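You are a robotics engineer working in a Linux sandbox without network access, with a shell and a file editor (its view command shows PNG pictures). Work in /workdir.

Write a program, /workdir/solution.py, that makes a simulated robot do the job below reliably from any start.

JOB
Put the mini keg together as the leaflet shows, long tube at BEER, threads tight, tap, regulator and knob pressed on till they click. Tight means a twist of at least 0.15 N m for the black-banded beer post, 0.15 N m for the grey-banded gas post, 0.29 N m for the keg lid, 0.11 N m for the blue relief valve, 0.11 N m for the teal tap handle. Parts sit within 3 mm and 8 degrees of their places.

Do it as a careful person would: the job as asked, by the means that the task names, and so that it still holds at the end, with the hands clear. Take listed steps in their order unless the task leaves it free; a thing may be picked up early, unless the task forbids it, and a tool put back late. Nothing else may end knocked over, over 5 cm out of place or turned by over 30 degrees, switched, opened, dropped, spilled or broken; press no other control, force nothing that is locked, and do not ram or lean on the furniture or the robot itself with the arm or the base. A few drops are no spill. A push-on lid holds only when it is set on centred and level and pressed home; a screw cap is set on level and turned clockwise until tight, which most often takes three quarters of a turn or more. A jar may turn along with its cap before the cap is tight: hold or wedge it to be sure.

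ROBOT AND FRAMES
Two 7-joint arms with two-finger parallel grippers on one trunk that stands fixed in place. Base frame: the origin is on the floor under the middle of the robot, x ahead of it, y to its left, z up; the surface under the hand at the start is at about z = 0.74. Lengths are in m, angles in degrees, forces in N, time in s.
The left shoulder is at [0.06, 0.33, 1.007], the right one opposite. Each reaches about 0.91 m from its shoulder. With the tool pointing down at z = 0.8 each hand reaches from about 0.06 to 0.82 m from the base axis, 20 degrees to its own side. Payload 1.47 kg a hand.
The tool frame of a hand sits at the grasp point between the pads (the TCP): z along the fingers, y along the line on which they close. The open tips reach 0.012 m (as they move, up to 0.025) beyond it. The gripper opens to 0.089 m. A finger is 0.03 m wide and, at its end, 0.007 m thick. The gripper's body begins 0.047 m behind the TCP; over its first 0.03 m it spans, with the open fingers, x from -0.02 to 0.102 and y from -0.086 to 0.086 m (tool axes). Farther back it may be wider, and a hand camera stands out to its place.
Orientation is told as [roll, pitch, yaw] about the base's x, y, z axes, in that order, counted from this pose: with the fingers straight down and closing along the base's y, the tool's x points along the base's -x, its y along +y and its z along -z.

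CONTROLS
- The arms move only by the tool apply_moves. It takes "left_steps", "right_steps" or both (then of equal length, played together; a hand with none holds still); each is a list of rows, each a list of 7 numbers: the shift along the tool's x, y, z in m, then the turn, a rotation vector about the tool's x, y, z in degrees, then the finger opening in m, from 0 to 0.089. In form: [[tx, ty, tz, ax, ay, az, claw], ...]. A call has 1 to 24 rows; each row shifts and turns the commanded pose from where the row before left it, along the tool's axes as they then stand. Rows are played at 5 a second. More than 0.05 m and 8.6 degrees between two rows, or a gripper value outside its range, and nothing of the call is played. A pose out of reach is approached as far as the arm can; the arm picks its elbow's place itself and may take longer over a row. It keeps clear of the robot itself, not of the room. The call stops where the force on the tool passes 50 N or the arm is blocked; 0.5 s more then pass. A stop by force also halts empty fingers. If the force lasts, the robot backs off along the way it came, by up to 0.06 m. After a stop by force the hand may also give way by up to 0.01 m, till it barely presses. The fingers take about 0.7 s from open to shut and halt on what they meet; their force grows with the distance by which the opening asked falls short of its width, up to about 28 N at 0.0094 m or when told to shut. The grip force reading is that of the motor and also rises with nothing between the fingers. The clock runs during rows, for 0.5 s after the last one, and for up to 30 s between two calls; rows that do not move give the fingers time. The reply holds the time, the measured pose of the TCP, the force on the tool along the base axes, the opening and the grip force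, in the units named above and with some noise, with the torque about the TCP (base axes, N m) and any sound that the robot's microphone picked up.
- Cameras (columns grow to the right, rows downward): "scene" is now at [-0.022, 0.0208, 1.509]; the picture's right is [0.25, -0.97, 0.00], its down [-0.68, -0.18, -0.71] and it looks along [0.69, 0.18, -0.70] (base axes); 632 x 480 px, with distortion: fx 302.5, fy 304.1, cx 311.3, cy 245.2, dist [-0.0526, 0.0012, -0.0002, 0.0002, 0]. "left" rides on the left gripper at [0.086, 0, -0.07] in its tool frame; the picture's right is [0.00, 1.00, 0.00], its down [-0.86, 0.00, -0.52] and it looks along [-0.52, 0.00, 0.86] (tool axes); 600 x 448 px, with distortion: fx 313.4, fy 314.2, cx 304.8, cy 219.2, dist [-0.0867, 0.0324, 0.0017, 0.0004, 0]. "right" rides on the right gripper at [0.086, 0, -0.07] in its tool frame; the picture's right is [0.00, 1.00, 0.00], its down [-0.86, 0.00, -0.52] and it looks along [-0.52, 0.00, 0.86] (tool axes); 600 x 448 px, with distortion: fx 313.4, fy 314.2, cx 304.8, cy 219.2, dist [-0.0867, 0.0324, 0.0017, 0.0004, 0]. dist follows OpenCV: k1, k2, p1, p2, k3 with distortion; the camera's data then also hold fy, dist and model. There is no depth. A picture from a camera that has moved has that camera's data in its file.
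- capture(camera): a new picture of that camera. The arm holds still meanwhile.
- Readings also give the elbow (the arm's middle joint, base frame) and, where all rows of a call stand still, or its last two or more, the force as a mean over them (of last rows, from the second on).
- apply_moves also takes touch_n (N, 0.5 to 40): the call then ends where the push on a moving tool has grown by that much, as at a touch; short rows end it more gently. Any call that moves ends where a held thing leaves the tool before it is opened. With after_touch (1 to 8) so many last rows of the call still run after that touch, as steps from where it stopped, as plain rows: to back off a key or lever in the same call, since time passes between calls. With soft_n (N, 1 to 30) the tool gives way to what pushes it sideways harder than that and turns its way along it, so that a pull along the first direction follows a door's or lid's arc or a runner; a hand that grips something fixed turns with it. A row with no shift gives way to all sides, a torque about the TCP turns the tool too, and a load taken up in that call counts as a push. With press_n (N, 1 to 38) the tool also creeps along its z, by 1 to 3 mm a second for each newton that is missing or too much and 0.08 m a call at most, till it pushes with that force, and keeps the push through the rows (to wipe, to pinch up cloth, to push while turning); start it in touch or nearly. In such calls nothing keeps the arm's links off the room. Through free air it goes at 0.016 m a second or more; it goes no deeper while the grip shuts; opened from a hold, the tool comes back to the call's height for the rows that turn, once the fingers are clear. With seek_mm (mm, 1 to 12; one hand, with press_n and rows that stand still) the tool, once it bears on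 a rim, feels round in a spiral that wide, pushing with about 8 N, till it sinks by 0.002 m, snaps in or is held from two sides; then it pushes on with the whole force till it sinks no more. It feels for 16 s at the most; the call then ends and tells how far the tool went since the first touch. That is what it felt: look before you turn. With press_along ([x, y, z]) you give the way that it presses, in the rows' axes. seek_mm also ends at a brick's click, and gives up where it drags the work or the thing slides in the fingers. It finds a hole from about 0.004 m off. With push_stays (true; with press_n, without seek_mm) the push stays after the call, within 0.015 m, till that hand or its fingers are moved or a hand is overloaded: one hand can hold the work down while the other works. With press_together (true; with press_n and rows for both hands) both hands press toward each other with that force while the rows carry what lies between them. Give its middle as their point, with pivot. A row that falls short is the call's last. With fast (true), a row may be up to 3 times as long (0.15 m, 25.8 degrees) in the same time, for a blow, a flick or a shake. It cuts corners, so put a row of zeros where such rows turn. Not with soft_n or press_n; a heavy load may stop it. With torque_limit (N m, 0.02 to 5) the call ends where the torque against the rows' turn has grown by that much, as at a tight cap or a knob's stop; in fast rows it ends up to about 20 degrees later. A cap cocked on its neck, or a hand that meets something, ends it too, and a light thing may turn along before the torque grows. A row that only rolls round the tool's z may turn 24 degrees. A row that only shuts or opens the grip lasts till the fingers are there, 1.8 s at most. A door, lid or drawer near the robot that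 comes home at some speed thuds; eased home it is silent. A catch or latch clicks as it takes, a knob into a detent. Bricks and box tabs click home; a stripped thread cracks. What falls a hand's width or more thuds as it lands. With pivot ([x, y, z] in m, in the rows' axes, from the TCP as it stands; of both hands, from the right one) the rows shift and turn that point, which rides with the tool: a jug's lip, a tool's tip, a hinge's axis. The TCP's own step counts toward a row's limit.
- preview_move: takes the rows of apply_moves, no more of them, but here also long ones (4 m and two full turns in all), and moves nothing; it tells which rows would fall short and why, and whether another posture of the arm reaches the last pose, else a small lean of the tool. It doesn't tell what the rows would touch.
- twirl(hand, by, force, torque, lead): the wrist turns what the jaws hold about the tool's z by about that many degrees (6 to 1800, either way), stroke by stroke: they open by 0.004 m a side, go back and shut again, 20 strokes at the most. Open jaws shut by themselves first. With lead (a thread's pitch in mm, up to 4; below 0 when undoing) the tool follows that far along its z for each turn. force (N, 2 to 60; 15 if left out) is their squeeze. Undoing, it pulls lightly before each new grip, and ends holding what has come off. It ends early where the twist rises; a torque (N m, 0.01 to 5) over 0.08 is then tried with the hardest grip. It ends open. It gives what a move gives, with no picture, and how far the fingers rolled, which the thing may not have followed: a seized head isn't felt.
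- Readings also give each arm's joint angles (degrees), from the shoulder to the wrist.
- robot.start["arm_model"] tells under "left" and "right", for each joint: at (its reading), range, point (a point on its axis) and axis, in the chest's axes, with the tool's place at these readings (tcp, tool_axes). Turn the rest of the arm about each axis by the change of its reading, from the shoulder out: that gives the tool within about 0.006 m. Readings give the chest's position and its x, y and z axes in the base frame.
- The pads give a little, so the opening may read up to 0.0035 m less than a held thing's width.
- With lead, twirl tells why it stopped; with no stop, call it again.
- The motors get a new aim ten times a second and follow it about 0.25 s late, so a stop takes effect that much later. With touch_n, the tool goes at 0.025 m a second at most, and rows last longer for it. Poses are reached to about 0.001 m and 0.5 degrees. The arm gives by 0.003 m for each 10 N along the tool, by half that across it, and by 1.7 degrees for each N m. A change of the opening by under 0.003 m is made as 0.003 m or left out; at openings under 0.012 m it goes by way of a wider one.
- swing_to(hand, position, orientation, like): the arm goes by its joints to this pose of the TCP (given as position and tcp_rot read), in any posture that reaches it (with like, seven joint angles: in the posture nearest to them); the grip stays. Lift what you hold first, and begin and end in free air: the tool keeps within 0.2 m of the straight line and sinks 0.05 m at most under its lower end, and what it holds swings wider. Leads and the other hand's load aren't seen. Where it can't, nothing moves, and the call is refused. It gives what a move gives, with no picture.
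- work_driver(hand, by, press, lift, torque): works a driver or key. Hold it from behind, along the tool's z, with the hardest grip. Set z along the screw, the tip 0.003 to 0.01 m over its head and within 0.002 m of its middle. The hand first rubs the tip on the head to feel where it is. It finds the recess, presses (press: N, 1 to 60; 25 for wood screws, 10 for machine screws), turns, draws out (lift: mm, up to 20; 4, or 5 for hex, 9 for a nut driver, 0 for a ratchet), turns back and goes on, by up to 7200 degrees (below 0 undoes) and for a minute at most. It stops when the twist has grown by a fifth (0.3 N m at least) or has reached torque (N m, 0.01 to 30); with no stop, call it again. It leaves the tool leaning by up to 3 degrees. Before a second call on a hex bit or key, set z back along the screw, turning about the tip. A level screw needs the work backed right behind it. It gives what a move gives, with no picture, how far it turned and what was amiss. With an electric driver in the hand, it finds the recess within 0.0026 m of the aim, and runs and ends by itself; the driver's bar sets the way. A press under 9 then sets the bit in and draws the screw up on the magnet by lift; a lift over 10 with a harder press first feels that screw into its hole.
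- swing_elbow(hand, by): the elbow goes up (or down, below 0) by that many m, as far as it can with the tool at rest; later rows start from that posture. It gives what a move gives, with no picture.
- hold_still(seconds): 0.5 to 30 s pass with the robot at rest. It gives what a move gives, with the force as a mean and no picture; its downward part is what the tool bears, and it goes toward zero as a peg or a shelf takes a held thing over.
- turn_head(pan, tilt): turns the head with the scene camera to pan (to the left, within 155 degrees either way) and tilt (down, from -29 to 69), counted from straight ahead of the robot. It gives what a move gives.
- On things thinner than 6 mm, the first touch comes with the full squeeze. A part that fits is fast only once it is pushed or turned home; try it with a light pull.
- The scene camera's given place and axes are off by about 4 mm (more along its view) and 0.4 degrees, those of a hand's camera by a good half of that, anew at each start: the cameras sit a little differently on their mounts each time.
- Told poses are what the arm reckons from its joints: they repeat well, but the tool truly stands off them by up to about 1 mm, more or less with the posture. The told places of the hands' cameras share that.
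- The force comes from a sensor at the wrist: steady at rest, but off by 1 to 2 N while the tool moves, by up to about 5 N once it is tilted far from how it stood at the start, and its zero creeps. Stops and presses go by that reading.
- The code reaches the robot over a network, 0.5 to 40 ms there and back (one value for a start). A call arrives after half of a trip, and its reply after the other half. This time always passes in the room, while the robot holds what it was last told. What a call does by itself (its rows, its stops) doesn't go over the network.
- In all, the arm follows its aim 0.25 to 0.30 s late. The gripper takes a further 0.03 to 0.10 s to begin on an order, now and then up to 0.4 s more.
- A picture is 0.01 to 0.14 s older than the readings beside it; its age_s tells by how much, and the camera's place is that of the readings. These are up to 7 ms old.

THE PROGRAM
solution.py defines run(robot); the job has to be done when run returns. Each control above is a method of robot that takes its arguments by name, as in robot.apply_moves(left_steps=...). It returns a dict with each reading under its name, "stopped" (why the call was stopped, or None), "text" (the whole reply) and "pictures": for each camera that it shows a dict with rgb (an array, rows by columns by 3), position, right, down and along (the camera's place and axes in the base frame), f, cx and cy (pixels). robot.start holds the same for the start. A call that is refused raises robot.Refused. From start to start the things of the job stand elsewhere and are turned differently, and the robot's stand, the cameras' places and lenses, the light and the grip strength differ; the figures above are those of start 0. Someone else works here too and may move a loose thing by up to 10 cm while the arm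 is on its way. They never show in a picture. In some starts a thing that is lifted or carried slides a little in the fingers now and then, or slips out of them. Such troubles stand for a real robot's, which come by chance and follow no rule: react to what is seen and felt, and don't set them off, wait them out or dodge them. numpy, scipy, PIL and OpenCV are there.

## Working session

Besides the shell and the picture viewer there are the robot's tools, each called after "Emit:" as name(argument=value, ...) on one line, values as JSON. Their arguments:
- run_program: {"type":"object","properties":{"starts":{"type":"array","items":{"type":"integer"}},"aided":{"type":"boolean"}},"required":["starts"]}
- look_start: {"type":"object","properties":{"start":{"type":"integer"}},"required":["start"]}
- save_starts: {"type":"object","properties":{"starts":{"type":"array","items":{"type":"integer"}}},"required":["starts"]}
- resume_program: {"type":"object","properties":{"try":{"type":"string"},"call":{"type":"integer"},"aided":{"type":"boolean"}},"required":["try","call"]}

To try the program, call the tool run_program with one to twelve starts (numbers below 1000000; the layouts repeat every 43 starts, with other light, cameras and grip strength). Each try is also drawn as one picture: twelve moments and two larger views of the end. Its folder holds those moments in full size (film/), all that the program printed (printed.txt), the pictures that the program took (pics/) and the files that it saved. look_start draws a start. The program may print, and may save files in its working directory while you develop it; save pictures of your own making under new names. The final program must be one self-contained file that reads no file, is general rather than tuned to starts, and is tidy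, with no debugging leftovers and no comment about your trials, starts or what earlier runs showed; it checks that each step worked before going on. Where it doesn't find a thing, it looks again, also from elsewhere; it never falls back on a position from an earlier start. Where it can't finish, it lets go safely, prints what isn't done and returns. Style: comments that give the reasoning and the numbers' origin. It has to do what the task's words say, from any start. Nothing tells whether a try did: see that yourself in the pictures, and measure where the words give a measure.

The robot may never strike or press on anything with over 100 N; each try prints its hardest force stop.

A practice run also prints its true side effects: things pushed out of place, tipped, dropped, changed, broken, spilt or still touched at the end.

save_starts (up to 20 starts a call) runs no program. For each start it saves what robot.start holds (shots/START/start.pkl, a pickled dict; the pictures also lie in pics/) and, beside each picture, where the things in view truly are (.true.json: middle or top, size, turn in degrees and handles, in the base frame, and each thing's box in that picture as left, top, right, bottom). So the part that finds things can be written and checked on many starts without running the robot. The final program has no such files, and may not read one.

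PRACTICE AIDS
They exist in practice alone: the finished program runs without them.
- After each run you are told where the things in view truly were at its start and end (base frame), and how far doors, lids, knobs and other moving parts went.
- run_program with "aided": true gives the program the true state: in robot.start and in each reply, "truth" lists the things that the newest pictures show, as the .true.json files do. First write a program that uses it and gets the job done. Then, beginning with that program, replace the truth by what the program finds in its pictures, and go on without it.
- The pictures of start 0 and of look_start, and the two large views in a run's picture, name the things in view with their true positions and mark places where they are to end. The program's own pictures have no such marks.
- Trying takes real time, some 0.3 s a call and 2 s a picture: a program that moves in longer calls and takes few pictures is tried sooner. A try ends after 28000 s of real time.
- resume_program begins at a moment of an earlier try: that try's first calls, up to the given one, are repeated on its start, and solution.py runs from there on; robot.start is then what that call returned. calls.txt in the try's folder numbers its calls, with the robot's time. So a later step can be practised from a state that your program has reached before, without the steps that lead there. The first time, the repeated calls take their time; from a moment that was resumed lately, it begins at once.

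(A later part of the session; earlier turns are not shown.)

```bash
cd /workdir && cat src/b3_hand.py src/c_view.py
```

```text
# ---------------------------------------------------------------------------------------------- the hand
# A pose is x, y, z of the TCP, the heading of the side that bears the camera, and the tilt of the
# fingers from straight down toward that heading. So the fingers always close along a level line.

CAMERA = np.array([0.086, 0.0, -0.07])
CAMERA_AXES = np.array([[0, 1, 0], [-0.856, 0, -0.517], [-0.517, 0, 0.856]]).T  # right, down, along
SHUT_TIP = np.array([0.015, 0.0, 0.0224])  # the middle of the shut fingers' front edge, as the camera sees it
REACH = 0.638  # of the 0.648 that upper arm and forearm span
WRIST = 163  # how far the last joint may be planned to turn
TILTS = (-35.5, 65.5)  # beyond these the camera or the box on the back comes lower than the finger tips


def tool_axes(heading, tilt):
    ahead, angle = level(heading), np.radians(tilt)[..., None]
    x, z = np.cos(angle) * ahead + np.sin(angle) * UP, np.sin(angle) * ahead - np.cos(angle) * UP
    return np.stack([x, np.cross(z, x), z], -1)


def axes_of(poses):
    return tool_axes(poses[..., 3], poses[..., 4])


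def shifted(poses, shift):
    return poses + np.append(shift, [0, 0])


def tip_depth(gap):
    """How far the finger tips reach beyond the TCP: they ride on 55 mm links, 12 mm beyond it when open."""
    return np.sqrt(0.055 ** 2 - (gap / 2 - 0.009) ** 2) - 0.030


def finger_boxes(gap):
    """The fingers as boxes (low corner, high corner) in the tool frame, measured from the pad's face and tip."""
    boxes = []
    for half, inner, outer, back, front in ((15, 0, 7, 10, 0), (15, 0, 11, 38, 10), (14, 1, 22, 48, 38),
                                            (14, 3, 36, 59, 48), (10, 3, 49, 85, 59)):
        box = np.array([[-half, inner, -back], [half, outer, -front]]) * MM + [0, gap / 2, tip_depth(gap)]
        boxes += [box, np.sort(box * [1, -1, 1], axis=0)]
    return boxes


# The gripper's body in two steps, the box on its back, the camera and its bracket, the round wrist as a cross.
BODY_BOXES = np.array([[[-23, -53, -85], [23, 53, -46]], [[-30, -50, -180], [30, 50, -85]],
                       [[-55, -16, -118], [-30, 16, -80]], [[76, -14, -97], [110, 14, -64]],
                       [[40, -6, -120], [76, 6, -96]], [[-39, -16, -290], [39, 16, -130]],
                       [[-28, -30, -290], [28, 30, -180]]]) * MM


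def corners(box):
    return mesh(*box.T)


@lru_cache(None)
def hand_points(gap):
    """Points over the hand's surface, closer together than what it can meet there is wide:
    a part, or at the tips the keg's rim."""
    points = []
    for box in finger_boxes(gap) + list(BODY_BOXES):
        spacing = 0.006 if box[0, 2] > 0 else 0.016 if box[1, 2] > -0.07 else 0.028
        grid = mesh(*[np.linspace(low, high, 2 + int((high - low) / spacing)) for low, high in box.T])
        points.append(grid[((grid == box[0]) | (grid == box[1])).any(1)])
    return np.vstack(points)


def clearance(points, columns):
    """For each set of points, the least distance to the columns; below 0 inside one."""
    least = np.full(len(points), 0.1)
    x, y, z = np.moveaxis(points.astype(np.float32), -1, 0)
    lowest = z.min(1)
    for x0, y0, x1, y1, radius, top in columns:
        near = np.flatnonzero(lowest < top + 0.04)
        dx, dy, run_x, run_y = x[near] - x0, y[near] - y0, x1 - x0, y1 - y0
        share = np.clip((dx * run_x + dy * run_y) / (run_x ** 2 + run_y ** 2 + 1e-9), 0, 1)
        beside, above = np.hypot(dx - share * run_x, dy - share * run_y) - radius, z[near] - top
        distance = np.hypot(beside.clip(0), above.clip(0)) + np.maximum(beside, above).clip(None, 0)
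        least[near] = np.minimum(least[near], distance.min(1))
    return least


class Hold:
    """A part in the frame of a hand that takes it with this tilt. The part leans toward
    the hand's heading, and its spout or gauge is turned from that heading."""

    def __init__(self, kind, tilt, grip=None, turn=None, lean=0.0):
        shape, (self.width, self.lowest) = SHAPES[kind], np.multiply(grip or GRIPS[kind], MM)
        # Open, the pads leave 7 mm to each side. From the rise on, the tips are over the part and its foot shows.
        self.opening = self.width + 0.014
        self.rise = max(0.035, shape.height - self.lowest + 0.015)
        self.clear = shape.height - self.lowest + 0.003  # the least rise that takes the tips off the part
        up, back = tool_axes(0.0, tilt).T @ UP, tool_axes(0.0, tilt + lean).T
        axis, nose = back @ UP, None if turn is None else back @ level(turn)
        if abs(axis @ up) > STRAIGHT:
            # A tilted pad takes the part near its lower corner: 15 mm over that, the axis is
            # as far from the pad's side as from its tip.
            way = -1 if tilt < 0 else 1
            ahead = way * tool_axes(0.0, tilt)[0]
            corner = np.array([-0.015 * way, WALL * shape.ring, tip_depth(self.width)])
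            reach = 0.015 * np.tan(np.radians(45 - abs(tilt)))
            if lean and kind in STUBBY:  # it is to be laid on its side, which then has to be about as low as the pads
                reach = max(reach, 0.03 * np.cos(np.radians(tilt)) - shape.radius - 0.003)
            foot = corner + ahead * reach - up * (self.lowest - shape.foot_height(lean))
        else:
            tips = mesh([-0.015, 0.015], [0], [tip_depth(self.width)])
            offset = (shape.radius_at(self.lowest + 0.02) - self.width / 2) * nose[1] if kind == "regulator" else 0
            # The pad's slanting edge only just gets past a stubby part's middle, so there it goes down to the table.
            height = (tips @ up).min() - (0.8 * MM if kind in STUBBY else shape.radius / 6) + shape.foot_height(lean)
            foot = np.linalg.solve([axis, up, [0, 1, 0]], [(tips @ axis).min() - self.lowest, height, offset])
        self.piece = Piece(kind, foot, axis, nose)
        # Once a tap that lay is stood up, its spout is over a finger, which has to back out before it rises.
        self.retreat = 0.045 if kind == "tap" and lean and abs(nose[1]) > 0.7 else 0

    @property
    def tilt(self):
        """The hand's tilt at which the part is upright."""
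        return np.degrees(np.arctan2(self.piece.axis[0], -self.piece.axis[2]))

    def heading(self, nose):
        """The hand's heading at which the upright part's nose points that way."""
        return bearing(nose) - bearing(tool_axes(0.0, self.tilt) @ self.piece.nose)

    def poses(self, feet, headings, leans=0.0):
        """The hand's poses that put the part on these feet."""
        tilts = wrap(np.full(len(headings), self.tilt) - leans)
        return np.column_stack([feet - tool_axes(headings, tilts) @ self.piece.foot, headings, tilts])

    def choices(self, piece):
        """All poses of the hand in which the held part is where that one is."""
        if piece.lying:
            return self.poses(piece.foot, piece.heading + np.array([0, 180.0]), piece.lean * np.array([1, -1]))
        headings = np.arange(0, 360, 7.5) if self.piece.nose is None else np.array([self.heading(piece.nose)])
        return self.poses(piece.foot, headings, piece.lean)

    def draw_in(self, piece):
        """The pads draw the part to their middle; along them it stays where it was seen."""
        foot = np.array([piece.foot[0], self.piece.foot[1], piece.foot[2]])
        self.piece = Piece(piece.kind, foot, unit(piece.axis * [1, 0, 1]), piece.nose)
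        return self.piece


class Clutch(Hold):
    """A hold from any side, round that share of the part's length, or on a leaning gasket's high wall. The
    part turns in it as it will and may have any width, so it only serves to get the part out into the open."""
    tilt = 0.0

    def __init__(self, piece, tilt, skew, share):
        # Open to a flat gasket's whole width, the tips are 4 mm higher than they are at its wall's.
        super().__init__(piece.kind, tilt, (GRIPS[piece.kind][0], -0.5 if piece.shape.ring and piece.upright else 1.2))
        axes, self.tilt, self.skew, self.width = tool_axes(piece.heading + skew, tilt), tilt, skew, None
        if piece.shape.ring and piece.lying:
            under = piece.foot + WALL * np.cross(piece.axis, level(piece.heading + 90))
        else:
            under = at_height(piece.foot + piece.axis * share * piece.shape.height, piece.place[2])
            ahead, aside, _ = level_frames(np.array([piece.heading + skew]))[0] @ (piece.points() - under).T
            right, left = np.percentile(aside[abs(ahead) < 0.03], [0, 100])
            under += level(piece.heading + skew + 90) * (left + right) / 2
            self.opening, self.rise = left - right + 0.01, 2 * piece.shape.radius + 0.02
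        self.piece = piece.moved(axes.T, self.piece.foot * [1, 0, 1] - axes.T @ under)

    def choices(self, piece):
        return self.poses(piece.foot, np.array([piece.heading + self.skew]))

    def draw_in(self, piece):
        return self.piece


# ---------------------------------------------------------------------------------------------- pictures

WOOD = np.array([0.22, -0.5])


class View:
    """One picture, freed of its distortion, with maps of edge direction and of paint."""

    def __init__(self, picture, mount=np.zeros(6), hand=None, cast=np.zeros(2)):
        self.hand = hand  # position and axes of the tool that bears the camera
        self.cast = cast  # the tint of bare metal, as this camera sees it in this light
        self.focal = np.array([picture["f"], picture.get("fy", picture["f"])])
        self.centre = np.array([picture["cx"], picture["cy"]])
        if hand:  # a hand camera's told place is up to 3 mm at odds with the told TCP, by which the arm is steered
            position, axes = hand[0] + hand[1] @ CAMERA, hand[1] @ CAMERA_AXES
        else:
            position = np.array(picture["position"], float)
            axes = np.column_stack([picture["right"], picture["down"], picture["along"]])
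        left, _, right = np.linalg.svd(axes)
        self.told = position, left @ right
        self.remount(mount)
        lens = np.array([[self.focal[0], 0, self.centre[0]], [0, self.focal[1], self.centre[1]], [0, 0, 1]])
        size, distortion = picture["rgb"].shape[1::-1], np.array(picture.get("dist", np.zeros(5)))
        maps = cv2.initUndistortRectifyMap(lens, distortion, None, lens, size, cv2.CV_32F)
        self.rgb = cv2.remap(picture["rgb"], *maps, cv2.INTER_CUBIC, borderMode=cv2.BORDER_REPLICATE).astype(np.float32)
        self.open = np.ones(self.rgb.shape[:2], np.float32)
        self.edges = {False: self.edge_map(1.0), True: self.edge_map(0.0)}
        logs = np.log(cv2.GaussianBlur(self.rgb, (0, 0), 0.7).clip(0) + 4)
        self.light, self.tint = logs.max(2), logs[..., ::2] - logs[..., 1:2]  # red and blue over green

    def remount(self, mount):
        """Applies the mount's error: a shift and a turn in the camera's own axes."""
        position, axes = self.told
        self.position = position + axes @ mount[:3]
        self.axes = axes @ Rotation.from_rotvec(mount[3:]).as_matrix()

    def edge_map(self, blur):
        """Edge direction as a doubled-angle vector whose length saturates with the relative contrast."""
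        smooth = cv2.GaussianBlur(self.rgb, (0, 0), 0.7)
        local = cv2.GaussianBlur(self.rgb.mean(2), (0, 0), 3)[..., None] + 12
        gx, gy = (cv2.Scharr(smooth, cv2.CV_32F, *d, scale=1 / 32) / local for d in ((1, 0), (0, 1)))
        tensor = np.dstack([(gx * gx - gy * gy).sum(2), 2 * (gx * gy).sum(2), (gx * gx + gy * gy).sum(2)])
        if blur:
            tensor = cv2.GaussianBlur(tensor, (0, 0), blur)
        power = tensor[..., 2:] + 1e-9
        return tensor[..., :2] / (np.sqrt(power) * (np.sqrt(power) + 0.12) if not blur else power + 0.08 ** 2)

    @cached_property
    def detail(self):
        """The light without its slow changes."""
        return self.light - cv2.GaussianBlur(self.light, (0, 0), 6)

    @cached_property
    def paints(self):
        """How much each pixel looks like each of PAINTS. The wood's tint lies at about WOOD from that of
        bare metal, less where it shines; so its tint, like the light, is taken from the surroundings."""
        def surroundings(image, scale):
            small = cv2.resize(image * scale, None, fx=0.25, fy=0.25).clip(0, 255).astype(np.uint8)
            return cv2.resize(cv2.medianBlur(small, 25), image.shape[::-1]) / np.float32(scale)

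        def ramp(value, low, high):
            return np.clip((value - low) / (high - low), 0, 1)

        light = self.light - surroundings(self.light, 45)
        red, blue = np.moveaxis(self.tint - self.cast, 2, 0).astype(np.float32)
        woody = (red * WOOD[0] + blue * WOOD[1]) / (WOOD @ WOOD)
        wood = np.maximum(surroundings(woody, 100), 0.6)
        plain = ramp(woody / wood, 0.7, 0.35) * ramp(blue, 0.55, 0.35) * ramp(abs(red), 0.3, 0.18)
        dark, pale = ramp(light, -0.45, -1.0), plain * ramp(light, -1.1, -0.7)
        paints = {"steel": plain * ramp(light, -1.8, -1.3),
                  "dark": dark,
                  "grey": np.maximum(plain, ramp(light, -0.2, -0.6) * ramp(red, 0.35, 0.25)),
                  "band": np.maximum(pale, dark),
                  "white": plain * ramp(light, -0.2, 0.15),
                  "red": ramp(red, 0.55, 0.75),
                  "blue": ramp(blue, 0.3, 0.55) * ramp(red, -0.15, -0.4),
                  "teal": ramp(red, -0.3, -0.6) * ramp(abs(blue - 0.1), 0.45, 0.25),
                  "yellow": ramp(woody - wood, 0.5, 1.2) * ramp(light, -0.25, 0.05) * ramp(red, 0.42, 0.3)}
        return np.stack([paints[name] for name in PAINTS]).astype(np.float16)

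    def hide(self, points):
        """Leaves the outline of these points out of all matching."""
        cv2.fillConvexPoly(self.open, cv2.convexHull(self.project(points).clip(-5e3, 5e3).astype(np.int32)), 0)

    def hide_nose(self, piece):
        """Leaves out a spout or gauge that stands before its part's body; tells whether there is one."""
        noses = [shape.skin(foot, axis) for shape, foot, axis in piece.solids()
                 if axis is piece.nose and axis @ unit(self.position - foot) > 0.2]
        for points in noses:
            self.hide(points)
        return bool(noses)

    def project(self, points):
        x, y, z = self.axes.T @ points.reshape(-1, 3).T - (self.position @ self.axes)[:, None]
        z = np.maximum(z, 1e-3)
        pixels = np.stack([x / z * self.focal[0] + self.centre[0], y / z * self.focal[1] + self.centre[1]], -1)
        return pixels.reshape(*points.shape[:-1], 2)

    @staticmethod
    def sample(image, pixels):
        return cv2.remap(image, pixels.astype(np.float32), None, cv2.INTER_LINEAR)

    def frames(self, shape, feet, axes, fine):
        """Groups poses by the angle under which they are seen; yields their indices, frames and template."""
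        sight = self.position - feet - axes * shape.height / 2
        distance = np.linalg.norm(sight, axis=1)
        along = (sight * axes).sum(1)
        toward = unit(sight - axes * along[:, None] + 1e-9)
        frames = np.stack([toward, np.cross(axes, toward), axes], 1)
        angle = np.degrees(np.arccos(np.clip(along / distance, -1, 1)))
        # A fine search is local, so one template serves it and the score has no jumps.
        angle = np.full(len(feet), np.round(np.median(angle) / 2) * 2) if fine else np.round(angle / 8) * 8
        reach = round(float(np.median(distance)), 2) if fine else 0.3
        for value in np.unique(angle):
            group = np.flatnonzero(angle == value)
            for chunk in np.array_split(group, len(group) // 4000 + 1):
                yield chunk, frames[chunk], shape.template(value, reach, fine)

    def follows(self, points, tangents, fine, hidden_too=False):
        """For each set of points on lines: how well the picture's edges follow them (-1 to 1), and the share seen."""
        pixels = self.project(points)
        run = self.project(points + tangents) - pixels
        length = np.linalg.norm(run, axis=-1) + 1e-6
        shown = length if hidden_too else self.sample(self.open, pixels) * length
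        edge = self.sample(self.edges[fine], pixels)
        agree = edge[..., 0] * (run[..., 1] ** 2 - run[..., 0] ** 2) - 2 * edge[..., 1] * run[..., 0] * run[..., 1]
        return (agree / length ** 2 * shown).sum(1) / (shown.sum(1) + 1e-6), shown.sum(1) / length.sum(1)

    def match(self, shape, feet, axes, fine=False):
        """The same for the outline of a shape in each of many poses."""
        fit, seen = np.zeros(len(feet)), np.zeros(len(feet))
        for index, frames, (points, tangents, *_) in self.frames(shape, feet, np.broadcast_to(axes, feet.shape), fine):
            fit[index], seen[index] = self.follows(feet[index, None] + points @ frames, tangents @ frames, fine)
        return fit, seen

    def colour(self, shape, feet, axes):
        """For each pose, the share of the surface that has the right paint. Polished steel mirrors
        the wood from its sides, so it counts only where it faces up."""
        share = np.zeros(len(feet))
        (height, width), axes = self.open.shape, np.broadcast_to(axes, feet.shape)
        for index, frames, (_, _, points, normals, paints) in self.frames(shape, feet, axes, False):
            pixels = np.round(self.project(feet[index, None] + points @ frames)).astype(int)
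            column, row = pixels[..., 0].clip(0, width - 1), pixels[..., 1].clip(0, height - 1)
            weight = np.where((paints == 0) & (frames[:, :, 2] @ normals.T < 0.7), 0, self.open[row, column])
            weight *= (column == pixels[..., 0]) & (row == pixels[..., 1])
            share[index] = (self.paints[paints, row, column] * weight).sum(1) / (weight.sum(1) + 0.3)
        return share
```

```bash
cd /workdir && cat src/d_fit.py
```

```text
# ---------------------------------------------------------------------------------------------- finding things

def search(score, start, stages):
    """Grid searches, each round the best of the one before. A stage tells whether it uses the fine
    edges, then a span and a step for each parameter. Returns the best parameters and their score."""
    for fine, *ranges in stages:
        grid = start + mesh(*[around(*pair) for pair in ranges])
        values = np.concatenate([score(chunk, fine) for chunk in np.array_split(grid, len(grid) // 2000 + 1)])
        start = grid[values.argmax()]
    return start, values.max()


def flat_stages(span, *still):
    """Stages for a search in x and y down to 0.1 mm; a pixel is about 0.5 mm at close range."""
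    return [(fine, (reach, step), (reach, step), *still)
            for fine, reach, step in ((False, span, 0.7 * MM), (True, 1.2 * MM, 0.3 * MM), (True, 0.3 * MM, 0.1 * MM))]


def locate(view, shape, foot, span, axis=UP):
    """The shape's place near that foot, at the same height, and how well it fits there."""
    def score(feet, fine):
        fit, seen = view.match(shape, feet, axis, fine)
        return fit * np.minimum(seen / 0.6, 1)
    return search(score, foot, flat_stages(span, (0, 1)))


def finger_tip(views):
    """The pixel at which the tip of the shut fingers shows, the same in all pictures of one hand."""
    sides, front = mesh([0], [-6.2, 6.2], np.arange(-13, 0, 2)), mesh([0], [-5.5, -4, -2.5, 2.5, 4, 5.5], [0])
    points = SHUT_TIP + np.vstack([sides, front]) * MM
    tangents = np.array([[0, 0, 2]] * 14 + [[0, 2, 0]] * 6) * MM

    def follows(view, shifts, fine):
        position, axes = view.hand
        return view.follows(position + (points + shifts[:, None]) @ axes.T, tangents @ axes.T, fine, True)[0]

    def score(shifts, fine):
        return sum(follows(view, shifts, fine) for view in views)
    shift, _ = search(score, np.zeros(3), [(False, (0, 1), (0.007, 0.3 * MM), (0.011, 0.5 * MM)),
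                                           (True, (0, 1), (0.5 * MM, 0.05 * MM), (MM, 0.1 * MM))])
    return views[0].project(views[0].hand[0] + views[0].hand[1] @ (SHUT_TIP + shift))


class Keg:
    """Where the keg stands (x, y and the way its back faces) and what is on it so far."""
    # Points over its two labels, which are 36 by 20 mm. Nothing ever covers both, so it is followed by them.
    LABELS = np.vstack([mesh(around(0.011, 1.1 * MM), around(0.019, 1.2 * MM), [0]) + [-0.04, side * 0.055, 0]
                        for side in (-1, 1)])

    def __init__(self):
        self.place = np.zeros(3)
        self.lettering = None  # how the labels look
        self.done = []  # the steps whose parts are on it
        self.tops = {BEER: (PORT, DECK), MIDDLE: (NECK, DECK), GAS: (PORT, DECK)}  # shape and its foot's height

    def site(self, site, z, places=None):
        places = self.place if places is None else places
        return places * [1, 1, 0] + site * level(places[..., 2] + 90) + z * UP

    def columns(self):
        middle, back, left = self.site(MIDDLE, 0), level(self.place[2]), level(self.place[2] + 90)
        yield [*middle[:2], *middle[:2], 0.102, DECK]
        rim = middle + 0.0995 * level(np.arange(0, 361, 20.0))
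        yield from ([*a[:2], *b[:2], 0.003, 0.908] for a, b in zip(rim, rim[1:]))
        yield [*(middle + 0.09 * back + 0.045 * left)[:2], *(middle + 0.09 * back - 0.045 * left)[:2], 0.014, 0.947]
        for site, shape in ((BEER, PORT), (MIDDLE, NECK), (GAS, PORT)):
            top = DECK + (FLANGE if shape is PORT else shape).height
            yield [*self.site(site, 0)[:2], *self.site(site, 0)[:2], shape.radius, top]
        for step in self.done:
            yield from self.part(step, step.home).columns() if "tube" not in step.kind else ()

    def part(self, step, height):
        """A step's part over its place, with its foot at that height and its spout or gauge to the front."""
        nose = level(self.place[2] + 180) if step.kind in NOSES else None
        return Piece(step.kind, self.site(step.site, height), UP, nose)

    def deck(self, margin):
        """Spots all over its free top, 4 mm apart, that keep that margin from its three openings."""
        middle = self.site(MIDDLE, DECK)
        spots = middle + square_grid(0.092, 0.004)
        gaps = np.min([apart(spots, self.site(site, 0)) - shape.radius for site, (shape, _) in self.tops.items()], 0)
        free = clearance(spots[:, None] + 0.006 * UP, self.columns()) > min(margin, 0)
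        return spots[(apart(spots, middle) < 0.094) & (gaps > margin) & free]

    def hides(self, eye, points):
        """Whether the lines of sight to these points run through the barrel."""
        middle, sight = self.site(MIDDLE, 0), eye - points
        below_top = np.clip((DECK - points[:, 2]) / sight[:, 2], 0, 1)
        nearest = ((middle - points) * sight)[:, :2].sum(1) / ((sight[:, :2] ** 2).sum(1) + 1e-9)
        return (apart(points + sight * np.clip(nearest, 0, below_top)[:, None], middle) < 0.102) & (below_top > 0)

    def add(self, step):
        self.done.append(step)
        if step.kind != "gasket":
            self.tops[step.site] = (FLANGE, DECK) if "tube" in step.kind else (SHAPES[step.kind], step.home)

    def spot(self, view):
        """Finds the barrel anywhere on the table before the robot, in the head's picture. Tells whether it is seen."""
        def score(feet, fine):
            fit, seen = view.match(BARREL, feet, UP, fine)
            return fit * seen
        foot, fit = search(score, np.array([0.6, 0, TABLE]),
                           [(False, (0.27, 0.003), (0.4, 0.003), (0, 1)), (True, (0.003, MM), (0.003, MM), (0, 1))])
        if fit > 0.3:
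            self.place[:2] = foot[:2]
        return fit > 0.3

    def fit(self, views, span, turn):
        """Fits its place, within that span and turn, to the outlines of its three openings."""
        def score(places, fine):
            fits = np.array([view.match(shape, self.site(site, z, places), UP, fine)
                             for view in views for site, (shape, z) in self.tops.items()])
            return fits.prod(1).sum(0) / (fits[:, 1].sum(0) + 0.5)
        self.place, _ = search(score, self.place, [(False, (span, 1.5 * MM), (span, 1.5 * MM), (turn, 1.5)),
                                                   (True, (1.2 * MM, 0.4 * MM), (1.2 * MM, 0.4 * MM), (1, 0.5))])

    def labels(self, view, places, every=1):
        """What the picture shows where the labels would be for each place, and how much of it is in view."""
        offsets = self.LABELS[::every] @ level_frames(places[:, 2])
        pixels = view.project(self.site(MIDDLE, DECK, places)[:, None] + offsets)
        return view.sample(view.detail, pixels), view.sample(view.open, pixels)

    def learn(self, views):
        looks, shown = np.moveaxis([self.labels(view, self.place[None]) for view in views], 1, 0)
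        self.lettering = ((looks * shown).sum(0) / (shown.sum(0) + 0.1))[0]

    def follow(self, view, span, turn, least=0.6):
        """Finds the keg again within that span and turn, by the correlation of its labels with how they looked
        at first. That is over 0.9 where both show well, and under 0.8 at any wrong place. Tells whether it was seen."""
        def score(places, fine):
            every = 1 if fine else 5
            (look, shown), known = self.labels(view, places, every), self.lettering[::every]
            power = np.maximum(shown @ known ** 2, 0.3 * known @ known) * ((shown * look ** 2).sum(1) + 1e-6)
            return (shown * look) @ known / np.sqrt(power)
        stages = [(False, (span, 1.5 * MM), (span, 1.5 * MM), (turn, 1.5))]
        stages += [(True, *[(3 * step * MM, step * MM)] * 2, (min(turn, 3 * step), step)) for step in (0.45, 0.12)]
        place, fit = search(score, self.place, stages)
        if fit > least:
            self.place = place
        return fit > least

    def cast(self, views):
        """The tint of the bare plate before and behind the neck."""
        points = self.site(MIDDLE, DECK) + 0.05 * level(self.place[2] + np.append(around(45, 5), 180 + around(20, 5)))
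        pixels = [view.project(points)[None] for view in views]
        tints = [view.sample(view.tint, at)[view.sample(view.open, at) > 0.9] for view, at in zip(views, pixels)]
        return np.median(np.vstack(tints), 0)

    def calibrate(self, views, tip):
        """Fits the keg's place together with the error of the camera's mount, which views from three
        sides and the pixel of the shut fingers' tip tell apart. The mount is off by some 3 mm and
        0.005 rad; the finger tip is good to half a pixel, the keg, through the arm's own errors, to one."""
        unknowns = np.append(np.zeros(6), self.place)
        for span in (0.009, 0.002):
            sightings = []
            for view in views:
                for site, (shape, z) in self.tops.items():
                    foot, fit = locate(view, shape, self.site(site, z), span)
                    if fit > 0.25:
                        sightings.append((view, site, z + shape.height, view.project(foot + UP * shape.height)))

            def misfit(x):
                for view in views:
                    view.remount(x[:6])
                pixels = [view.project(self.site(site, z, x[6:])) - pixel for view, site, z, pixel in sightings]
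                fingers = views[0].project(views[0].hand[0] + views[0].hand[1] @ SHUT_TIP) - tip
                return np.concatenate([np.ravel(pixels), fingers / 0.5, x[:3] / 0.003, x[3:6] / 0.005])

            if len(sightings) < 6:
                raise Mishap("the keg's openings were not seen")
            unknowns = least_squares(misfit, unknowns, x_scale=[MM] * 8 + [0.1], loss="soft_l1", f_scale=2).x
            misfit(unknowns)
            self.place = unknowns[6:]
        return unknowns[:6]


class Leaflet:
    """The leaflet leans back by 30 degrees on a riser 0.1 high, which stands out 5 mm before it and 10 beside it;
    parts can stand close to that. Its place is the middle of its lower edge and the way its back faces."""
    CORNERS = np.array([[0, -0.212, 0.84], [0, 0.212, 0.84], [0.153, 0.212, 1.105], [0.153, -0.212, 1.105]])

    def __init__(self):
        self.place = np.array([2.0, 0, 0])

    def fit(self, views, near):
        """Finds it about there, by where its pale sheet borders on wood: by the tints on both sides of its edges."""
        sides = np.roll(self.CORNERS, -1, 0) - self.CORNERS
        edges = self.CORNERS + sides * np.arange(0.025, 1, 0.05)[:, None, None]
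        inward = np.array([1, -1])[:, None, None, None] * unit(np.roll(sides, -1, 0))

        def contrast(view, inner, outer):
            pale = view.tint[..., 1] - view.tint[..., 0]
            shown = view.sample(view.open, inner) * view.sample(view.open, outer)
            return ((view.sample(pale, inner) - view.sample(pale, outer)).clip(-0.4, 0.4) * shown).sum(1)

        def score(places, fine):
            points = (edges + inward * (0.0025 if fine else 0.006)).reshape(2, 1, -1, 3)
            points = (places * [1, 1, 0])[:, None] + points @ level_frames(places[:, 2])
            return sum(contrast(view, *view.project(points)) for view in views)
        self.place, _ = search(score, near, [(False, (0.08, 0.006), (0.15, 0.006), (12, 2)),
                                             (True, (0.006, MM), (0.008, 2 * MM), (2, 0.5))])

    def clearance(self, points):
        offset = points - self.place * [1, 1, 0]
        back, aside, z = offset @ level(self.place[2]) + 0.005, offset @ level(self.place[2] + 90), points[..., 2]
        face = np.maximum(np.maximum(-back, z - 1.105), (z - 0.84) * 0.5 - back * 0.866)
        return np.maximum(face, abs(aside) - 0.222).min(1)


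def likeness(views, keg, kind, feet, axes=UP, noses=None):
    """How much the pictures look as if that part stood there: edge fit times paint, averaged over the
    views that show the place. About 0.5 for the right part, under 0.25 for bare wood."""
    shape, axes = SHAPES[kind], np.broadcast_to(axes, feet.shape)

    def measure(view, near):
        fit, seen = view.match(shape, feet[near], axes[near])
        fit *= np.minimum(seen / 0.6, 1)
        fit *= view.colour(shape, feet[near], axes[near])
        if noses is None or noses[0, 2] < -0.7:  # a gauge that it rests on is mostly hidden
            return fit * (1 if noses is None else 0.9)
        nose, out, height = NOSES[kind]
        roots = (feet + axes * height + noses * out)[near]
        more, shown = view.match(nose, roots, noses[near])
        return fit * (0.7 + 1.2 * more * shown * (0.3 + 0.7 * view.colour(nose, roots, noses[near])))
    return averaged(views, keg, feet + 0.8 * shape.height * axes, measure)


def averaged(views, keg, points, measure):
    """The mean of a measure over the views that show each point. The measure takes a view and the points' indices."""
    total, count = np.zeros(len(points)), np.full(len(points), 0.3)
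    for view in views:
        pixels = view.project(points)
        near = np.flatnonzero(((pixels > 4) & (pixels < np.subtract(view.open.shape[::-1], 5))).all(1))
        near = near[(view.open[tuple(pixels[near].T[::-1].astype(int))] > 0) & ~keg.hides(view.position, points[near])]
        if len(near):
            total[near] += measure(view, near)
            count[near] += 1
    return total / count


def occupied(views, keg, spots):
    """The spots over which, at the height of a lying part, most views show something else than wood."""
    points = spots + 0.009 * UP

    def painted(view, near):
        paint = cv2.dilate(view.paints.max(0).astype(np.float32), np.ones((5, 5)))
        return paint[tuple(view.project(points[near]).T[::-1].astype(int))]
    return spots[averaged(views, keg, points, painted) > 0.5]


def sightings(views, keg, kind, spots, attitude):
    """The likeliest places among the spots for a part in that attitude, each with its score."""
    shape = SHAPES[kind]
    headings = np.arange(0, 360, np.degrees(0.008 / max(shape.height, shape.radius))) if attitude[0] % 180 else [0]
    places = np.column_stack([np.repeat(spots, len(headings), 0), np.tile(headings, len(spots))])
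    feet, axes, _ = resting(kind, places, attitude)
    tops = feet + 0.8 * shape.height * axes
    paint = averaged(views, keg, tops, lambda view, near: view.colour(shape, feet[near], axes[near]))
    places, found = places[paint > 0.25], []
    if not len(places):
        return found
    scores = likeness(views, keg, kind, *resting(kind, places, attitude)[:2])
    places = (places[np.argsort(-scores)[:400], None] + mesh([-MM, MM], [-MM, MM], [0], [0])).reshape(-1, 4)
    scores = likeness(views, keg, kind, *resting(kind, places, attitude)[:2])
    while len(found) < 4 and scores.max() > 0.05:
        place = places[scores.argmax()]
        scores[(apart(places, place) < 0.015) & (abs(wrap(places[:, 3] - place[3])) < 90)] = 0
        found.append(refit(views, keg, Piece.at(kind, place, attitude), 0.002))
    return found


def way_up(view, piece):
    """A standing part the way up that a close picture shows. Its foot has a rim that its top lacks:
    that of its bore or its stem."""
    shape, under, out = piece.shape, piece.place[:3], level(np.arange(0, 360, 10.0))
    foot, _ = locate(view, shape, under + shape.height * UP, 0.006, -UP)
    rims = foot + square_grid(1.5 * MM, 0.3 * MM)[:, None] + out * (shape.bores[0] or shape.radius_at(MM))
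    # The valve's chamfer runs close to where its stem would be; on the other parts nothing does.
    if view.follows(rims, np.cross(UP, out) * MM, True)[0].max() > (0.5 if piece.kind == "valve" else 0.16):
        return Piece(piece.kind, foot, -UP)
    return piece if piece.upright else Piece(piece.kind, locate(view, shape, under, 0.006)[0])


def pallor(views, keg, post):
    """How much the pictures speak for the grey band (over 0) or the black one (under 0). The band is set against the
    steel over it, which gets the same light. In the light's logarithm the grey band is about 0.2 darker than that,
    the black one 1.3, or 0.7 where it shows only a pixel wide. The wider it shows, the more a picture counts."""
    total = 0.0
    for view in views:
        foot, fit = locate(view, POST, post.foot, 2.8 * MM, post.axis)
        _, (frame,), _ = next(view.frames(POST, foot[None], post.axis[None], True))
        arcs = np.array([POST.radius_at(z) * level(around(80, 10)) + z * UP for z in (0.022, 0.031)])
        rings, hidden = view.project(foot + arcs @ frame), keg.hides(view.position, post.middle[None])[0]
        if fit > 0.36 and view.sample(view.open, rings).mean() > 0.95 and not hidden:
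            band, steel = np.log(view.sample(view.rgb, rings).clip(0) + 4).mean(2)
            width = np.linalg.norm(view.project(foot + 0.025 * post.axis) - view.project(foot + 0.018 * post.axis))
            total += (np.median(band - steel) + np.interp(width, [1, 3], [0.45, 0.8])) * min(width / 3, 2)
    return total


def share_out(found, kinds):
    """Gives each kind one of the sighted things, so that the scores' sum is highest."""
    things, scores, pieces = [], np.zeros((len(kinds), len(found))), {}
    for score, piece in sorted(found, key=lambda pair: -pair[0]):
        core = piece.foot + piece.axis * np.linspace(0, piece.shape.height, 9)[:, None]
        same = [index for index, other in enumerate(things)
                if clearance(core[None], other.columns())[0] < piece.shape.radius / 2]
        things += [] if same else [piece]
        thing = same[0] if same else len(things) - 1
        for row in np.flatnonzero(np.array(kinds) == piece.kind):
            if (row, thing) not in pieces:
                scores[row, thing], pieces[row, thing] = score, piece
    return [pieces[pair] for pair in zip(*linear_sum_assignment(-scores)) if pair in pieces]


def hole_area(view, top):
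    """How many square millimetres within 6.5 mm of that point are more like the darkest there than like the steel."""
    disc = square_grid(0.007, 0.5 * MM)
    light = view.sample(view.light, view.project(top + disc[apart(disc, np.zeros(3)) < 0.0065])[None])[0]
    return (light < np.percentile(light, [3, 60]).mean()).sum() * 0.25


def part_on(view, keg, step):
    """The part as it stands on its place, or None. It has to show in outline and paint, and about as well
    as what it covers. A tube shows by the hole, which it narrows from some 40 to 19 square millimetres;
    a poppet by its white cap over that hole."""
    below, height = keg.tops[step.site]
    shape, home = (FLANGE, DECK) if "tube" in step.kind else (SHAPES[step.kind], step.home)
    offsets = mesh(around(1.5 * MM, 0.5 * MM), around(1.5 * MM, 0.5 * MM), np.arange(0, 0.012, MM))
    feet = keg.site(step.site, home) + offsets
    fits = view.match(shape, feet, UP, True)[0] - 10 * offsets[:, 2] - 30 * apart(offsets, np.zeros(3))
    fit, foot = fits.max(), feet[fits.argmax()]
    paint = view.colour(shape, foot[None], UP)[0]
    covered = locate(view, below, keg.site(step.site, height), MM)[1] if below.radius < shape.radius + 1.5 * MM else 0
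    if "tube" in step.kind:
        there = fit > 0.27 and hole_area(view, foot + shape.height * UP) < 27
    else:
        there = paint > 0.85 if step.kind == "poppet" else fit * paint > 0.1 and fit > covered - 0.12
    return Piece(step.kind, foot + (step.home - home) * UP) if there else None


def gasket_on(view, keg, step):
    """The gasket round the neck as a picture from the side shows it, or None. It has 1 mm of play. So it lies flat,
    or wedges at about 13 degrees, or hangs on the neck's rim, the steeper the farther it is off toward its low side."""
    shape, (neck, _) = SHAPES[step.kind], locate(view, NECK, keg.site(MIDDLE, DECK), 1.4 * MM)
    view.hide(neck + NECK.height * UP + (NECK.radius + MM) * level(np.arange(0, 360, 15.0)))
    x, y, low, lean = mesh(around(MM, 0.5 * MM), around(MM, 0.5 * MM), np.arange(0, 360, 15.0), [0, 13, 16, 18, 20]).T
    sine, off = np.sin(np.radians(lean))[:, None], (lean[:, None] - 16).clip(0) * MM
    axes = level(low) * sine + UP * np.sqrt(1 - sine ** 2)
    feet = neck + np.column_stack([x, y, shape.radius * sine]) + level(low) * (off - sine * shape.height / 2)
    fits, paint = view.match(shape, feet, axes)[0], view.colour(shape, feet, axes)
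    best = (fits * paint).argmax()
    return Piece(step.kind, feet[best], axes[best]) if paint[best] > 0.5 else None


def in_hand(view, hold):
    """The held part as the picture shows it, in the tool frame. The pads keep it in their middle, but it can tip
    between them, and a tube, which hangs by its thin flange, can lean either way. The picture tells how far the
    part is off across the line of sight. The first millimetre of that is the grip's own error; more means that
    it slid down."""
    (position, axes), held = view.hand, hold.piece
    along, height = unit(np.cross(held.axis, [0, 1, 0])), hold.lowest + 0.005
    hangs = "tube" in held.kind
    view.hide_nose(held.moved(axes, position))
    across = along if hangs else unit(np.cross([0, 1, 0], held.middle - CAMERA))
    near_side = along * np.sign(along @ (CAMERA - held.foot))
    # Seen from straight above, the flange hides a tube's end, and with that its lean.
    play = 8 if abs(along @ (unit(held.foot - CAMERA) - unit(held.middle - CAMERA))) > 0.03 else 0

    def posed(x):
        tips = np.outer(x[:, 1], [0, 1, 0]) + np.outer(x[:, 2], along)
        axis = Rotation.from_rotvec(tips, degrees=True).apply(held.axis)
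        return held.foot + np.outer(x[:, 0], across) + (held.axis - axis) * height, axis

    def score(x, fine):
        feet, axis = posed(x)
        feet = position + feet @ axes.T
        fit, seen = view.match(held.shape, feet, axis @ axes.T, fine)
        if hangs:  # a tube's end is little of its outline, but it alone tells the lean toward the camera
            out = level(np.linspace(-60, 60, 7)) @ [near_side, [0, 1, 0], [0, 0, 0]] @ axes.T
            fit += 0.3 * view.follows(feet[:, None] + 3.8 * MM * out, np.cross(axes @ held.axis, out) * MM, fine)[0]
        unlikely = abs(x[:, 0]) / 0.002 + np.hypot(x[:, 1], x[:, 2]).clip(0, 12) / 2
        return fit * (seen if hangs else np.minimum(seen / 0.6, 1)) - 0.02 * unlikely
    coarse = [(0.003, 0.5 * MM), (play, 0.4), (play, 0.4)] if hangs else [(0.006, 0.5 * MM), (48, 1.5), (0, 1)]
    close = [(min(span, step), step / 3) for span, step in coarse]
    best, fit = search(score, np.zeros(3), [(False, *coarse), (True, *close)])
    (foot,), (axis,) = posed(best[None])
    if held.shape.ring:  # its wall is drawn to the pads' middle from any side
        foot = foot - across * best[0]
    elif not hangs:
        sideways, downward = along @ across, -held.axis @ across
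        slide = max(best[0] - sideways * MM, 0) * max(downward, 0) / (downward ** 2 + 0.05)
        offset = (best[0] - slide * downward) * sideways / (sideways ** 2 + 0.1)
        foot += along * offset - held.axis * slide - across * best[0]
    return Piece(held.kind, foot, axis, held.nose) if fit > 0.2 else held


def refit(views, keg, piece, span, turn=180):
    """Fits a part's place within that span and turn. Returns its score and the part."""
    def score(places, fine, nosed=True):
        feet, axes, noses = resting(piece.kind, places, piece.attitude)
        return likeness(views, keg, piece.kind, feet, axes, noses if nosed else None)

    def stage(reach, step, *heading):
        return False, (reach, step), (reach, step), (0, 1), heading
    if piece.lying:
        place, fit = search(score, piece.place, [stage(span, MM, min(turn, 15), 3), stage(MM, 0.5 * MM, 2, 1)])
    else:
        place, fit = search(lambda places, fine: score(places, fine, False), piece.place, [stage(span, 0.7 * MM, 0, 1)])
        if piece.nose is not None:
            place, fit = search(score, place, [stage(MM, MM, turn, 4), stage(0, 1, 3, 1)])
    return fit, Piece.at(piece.kind, place, piece.attitude)
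```

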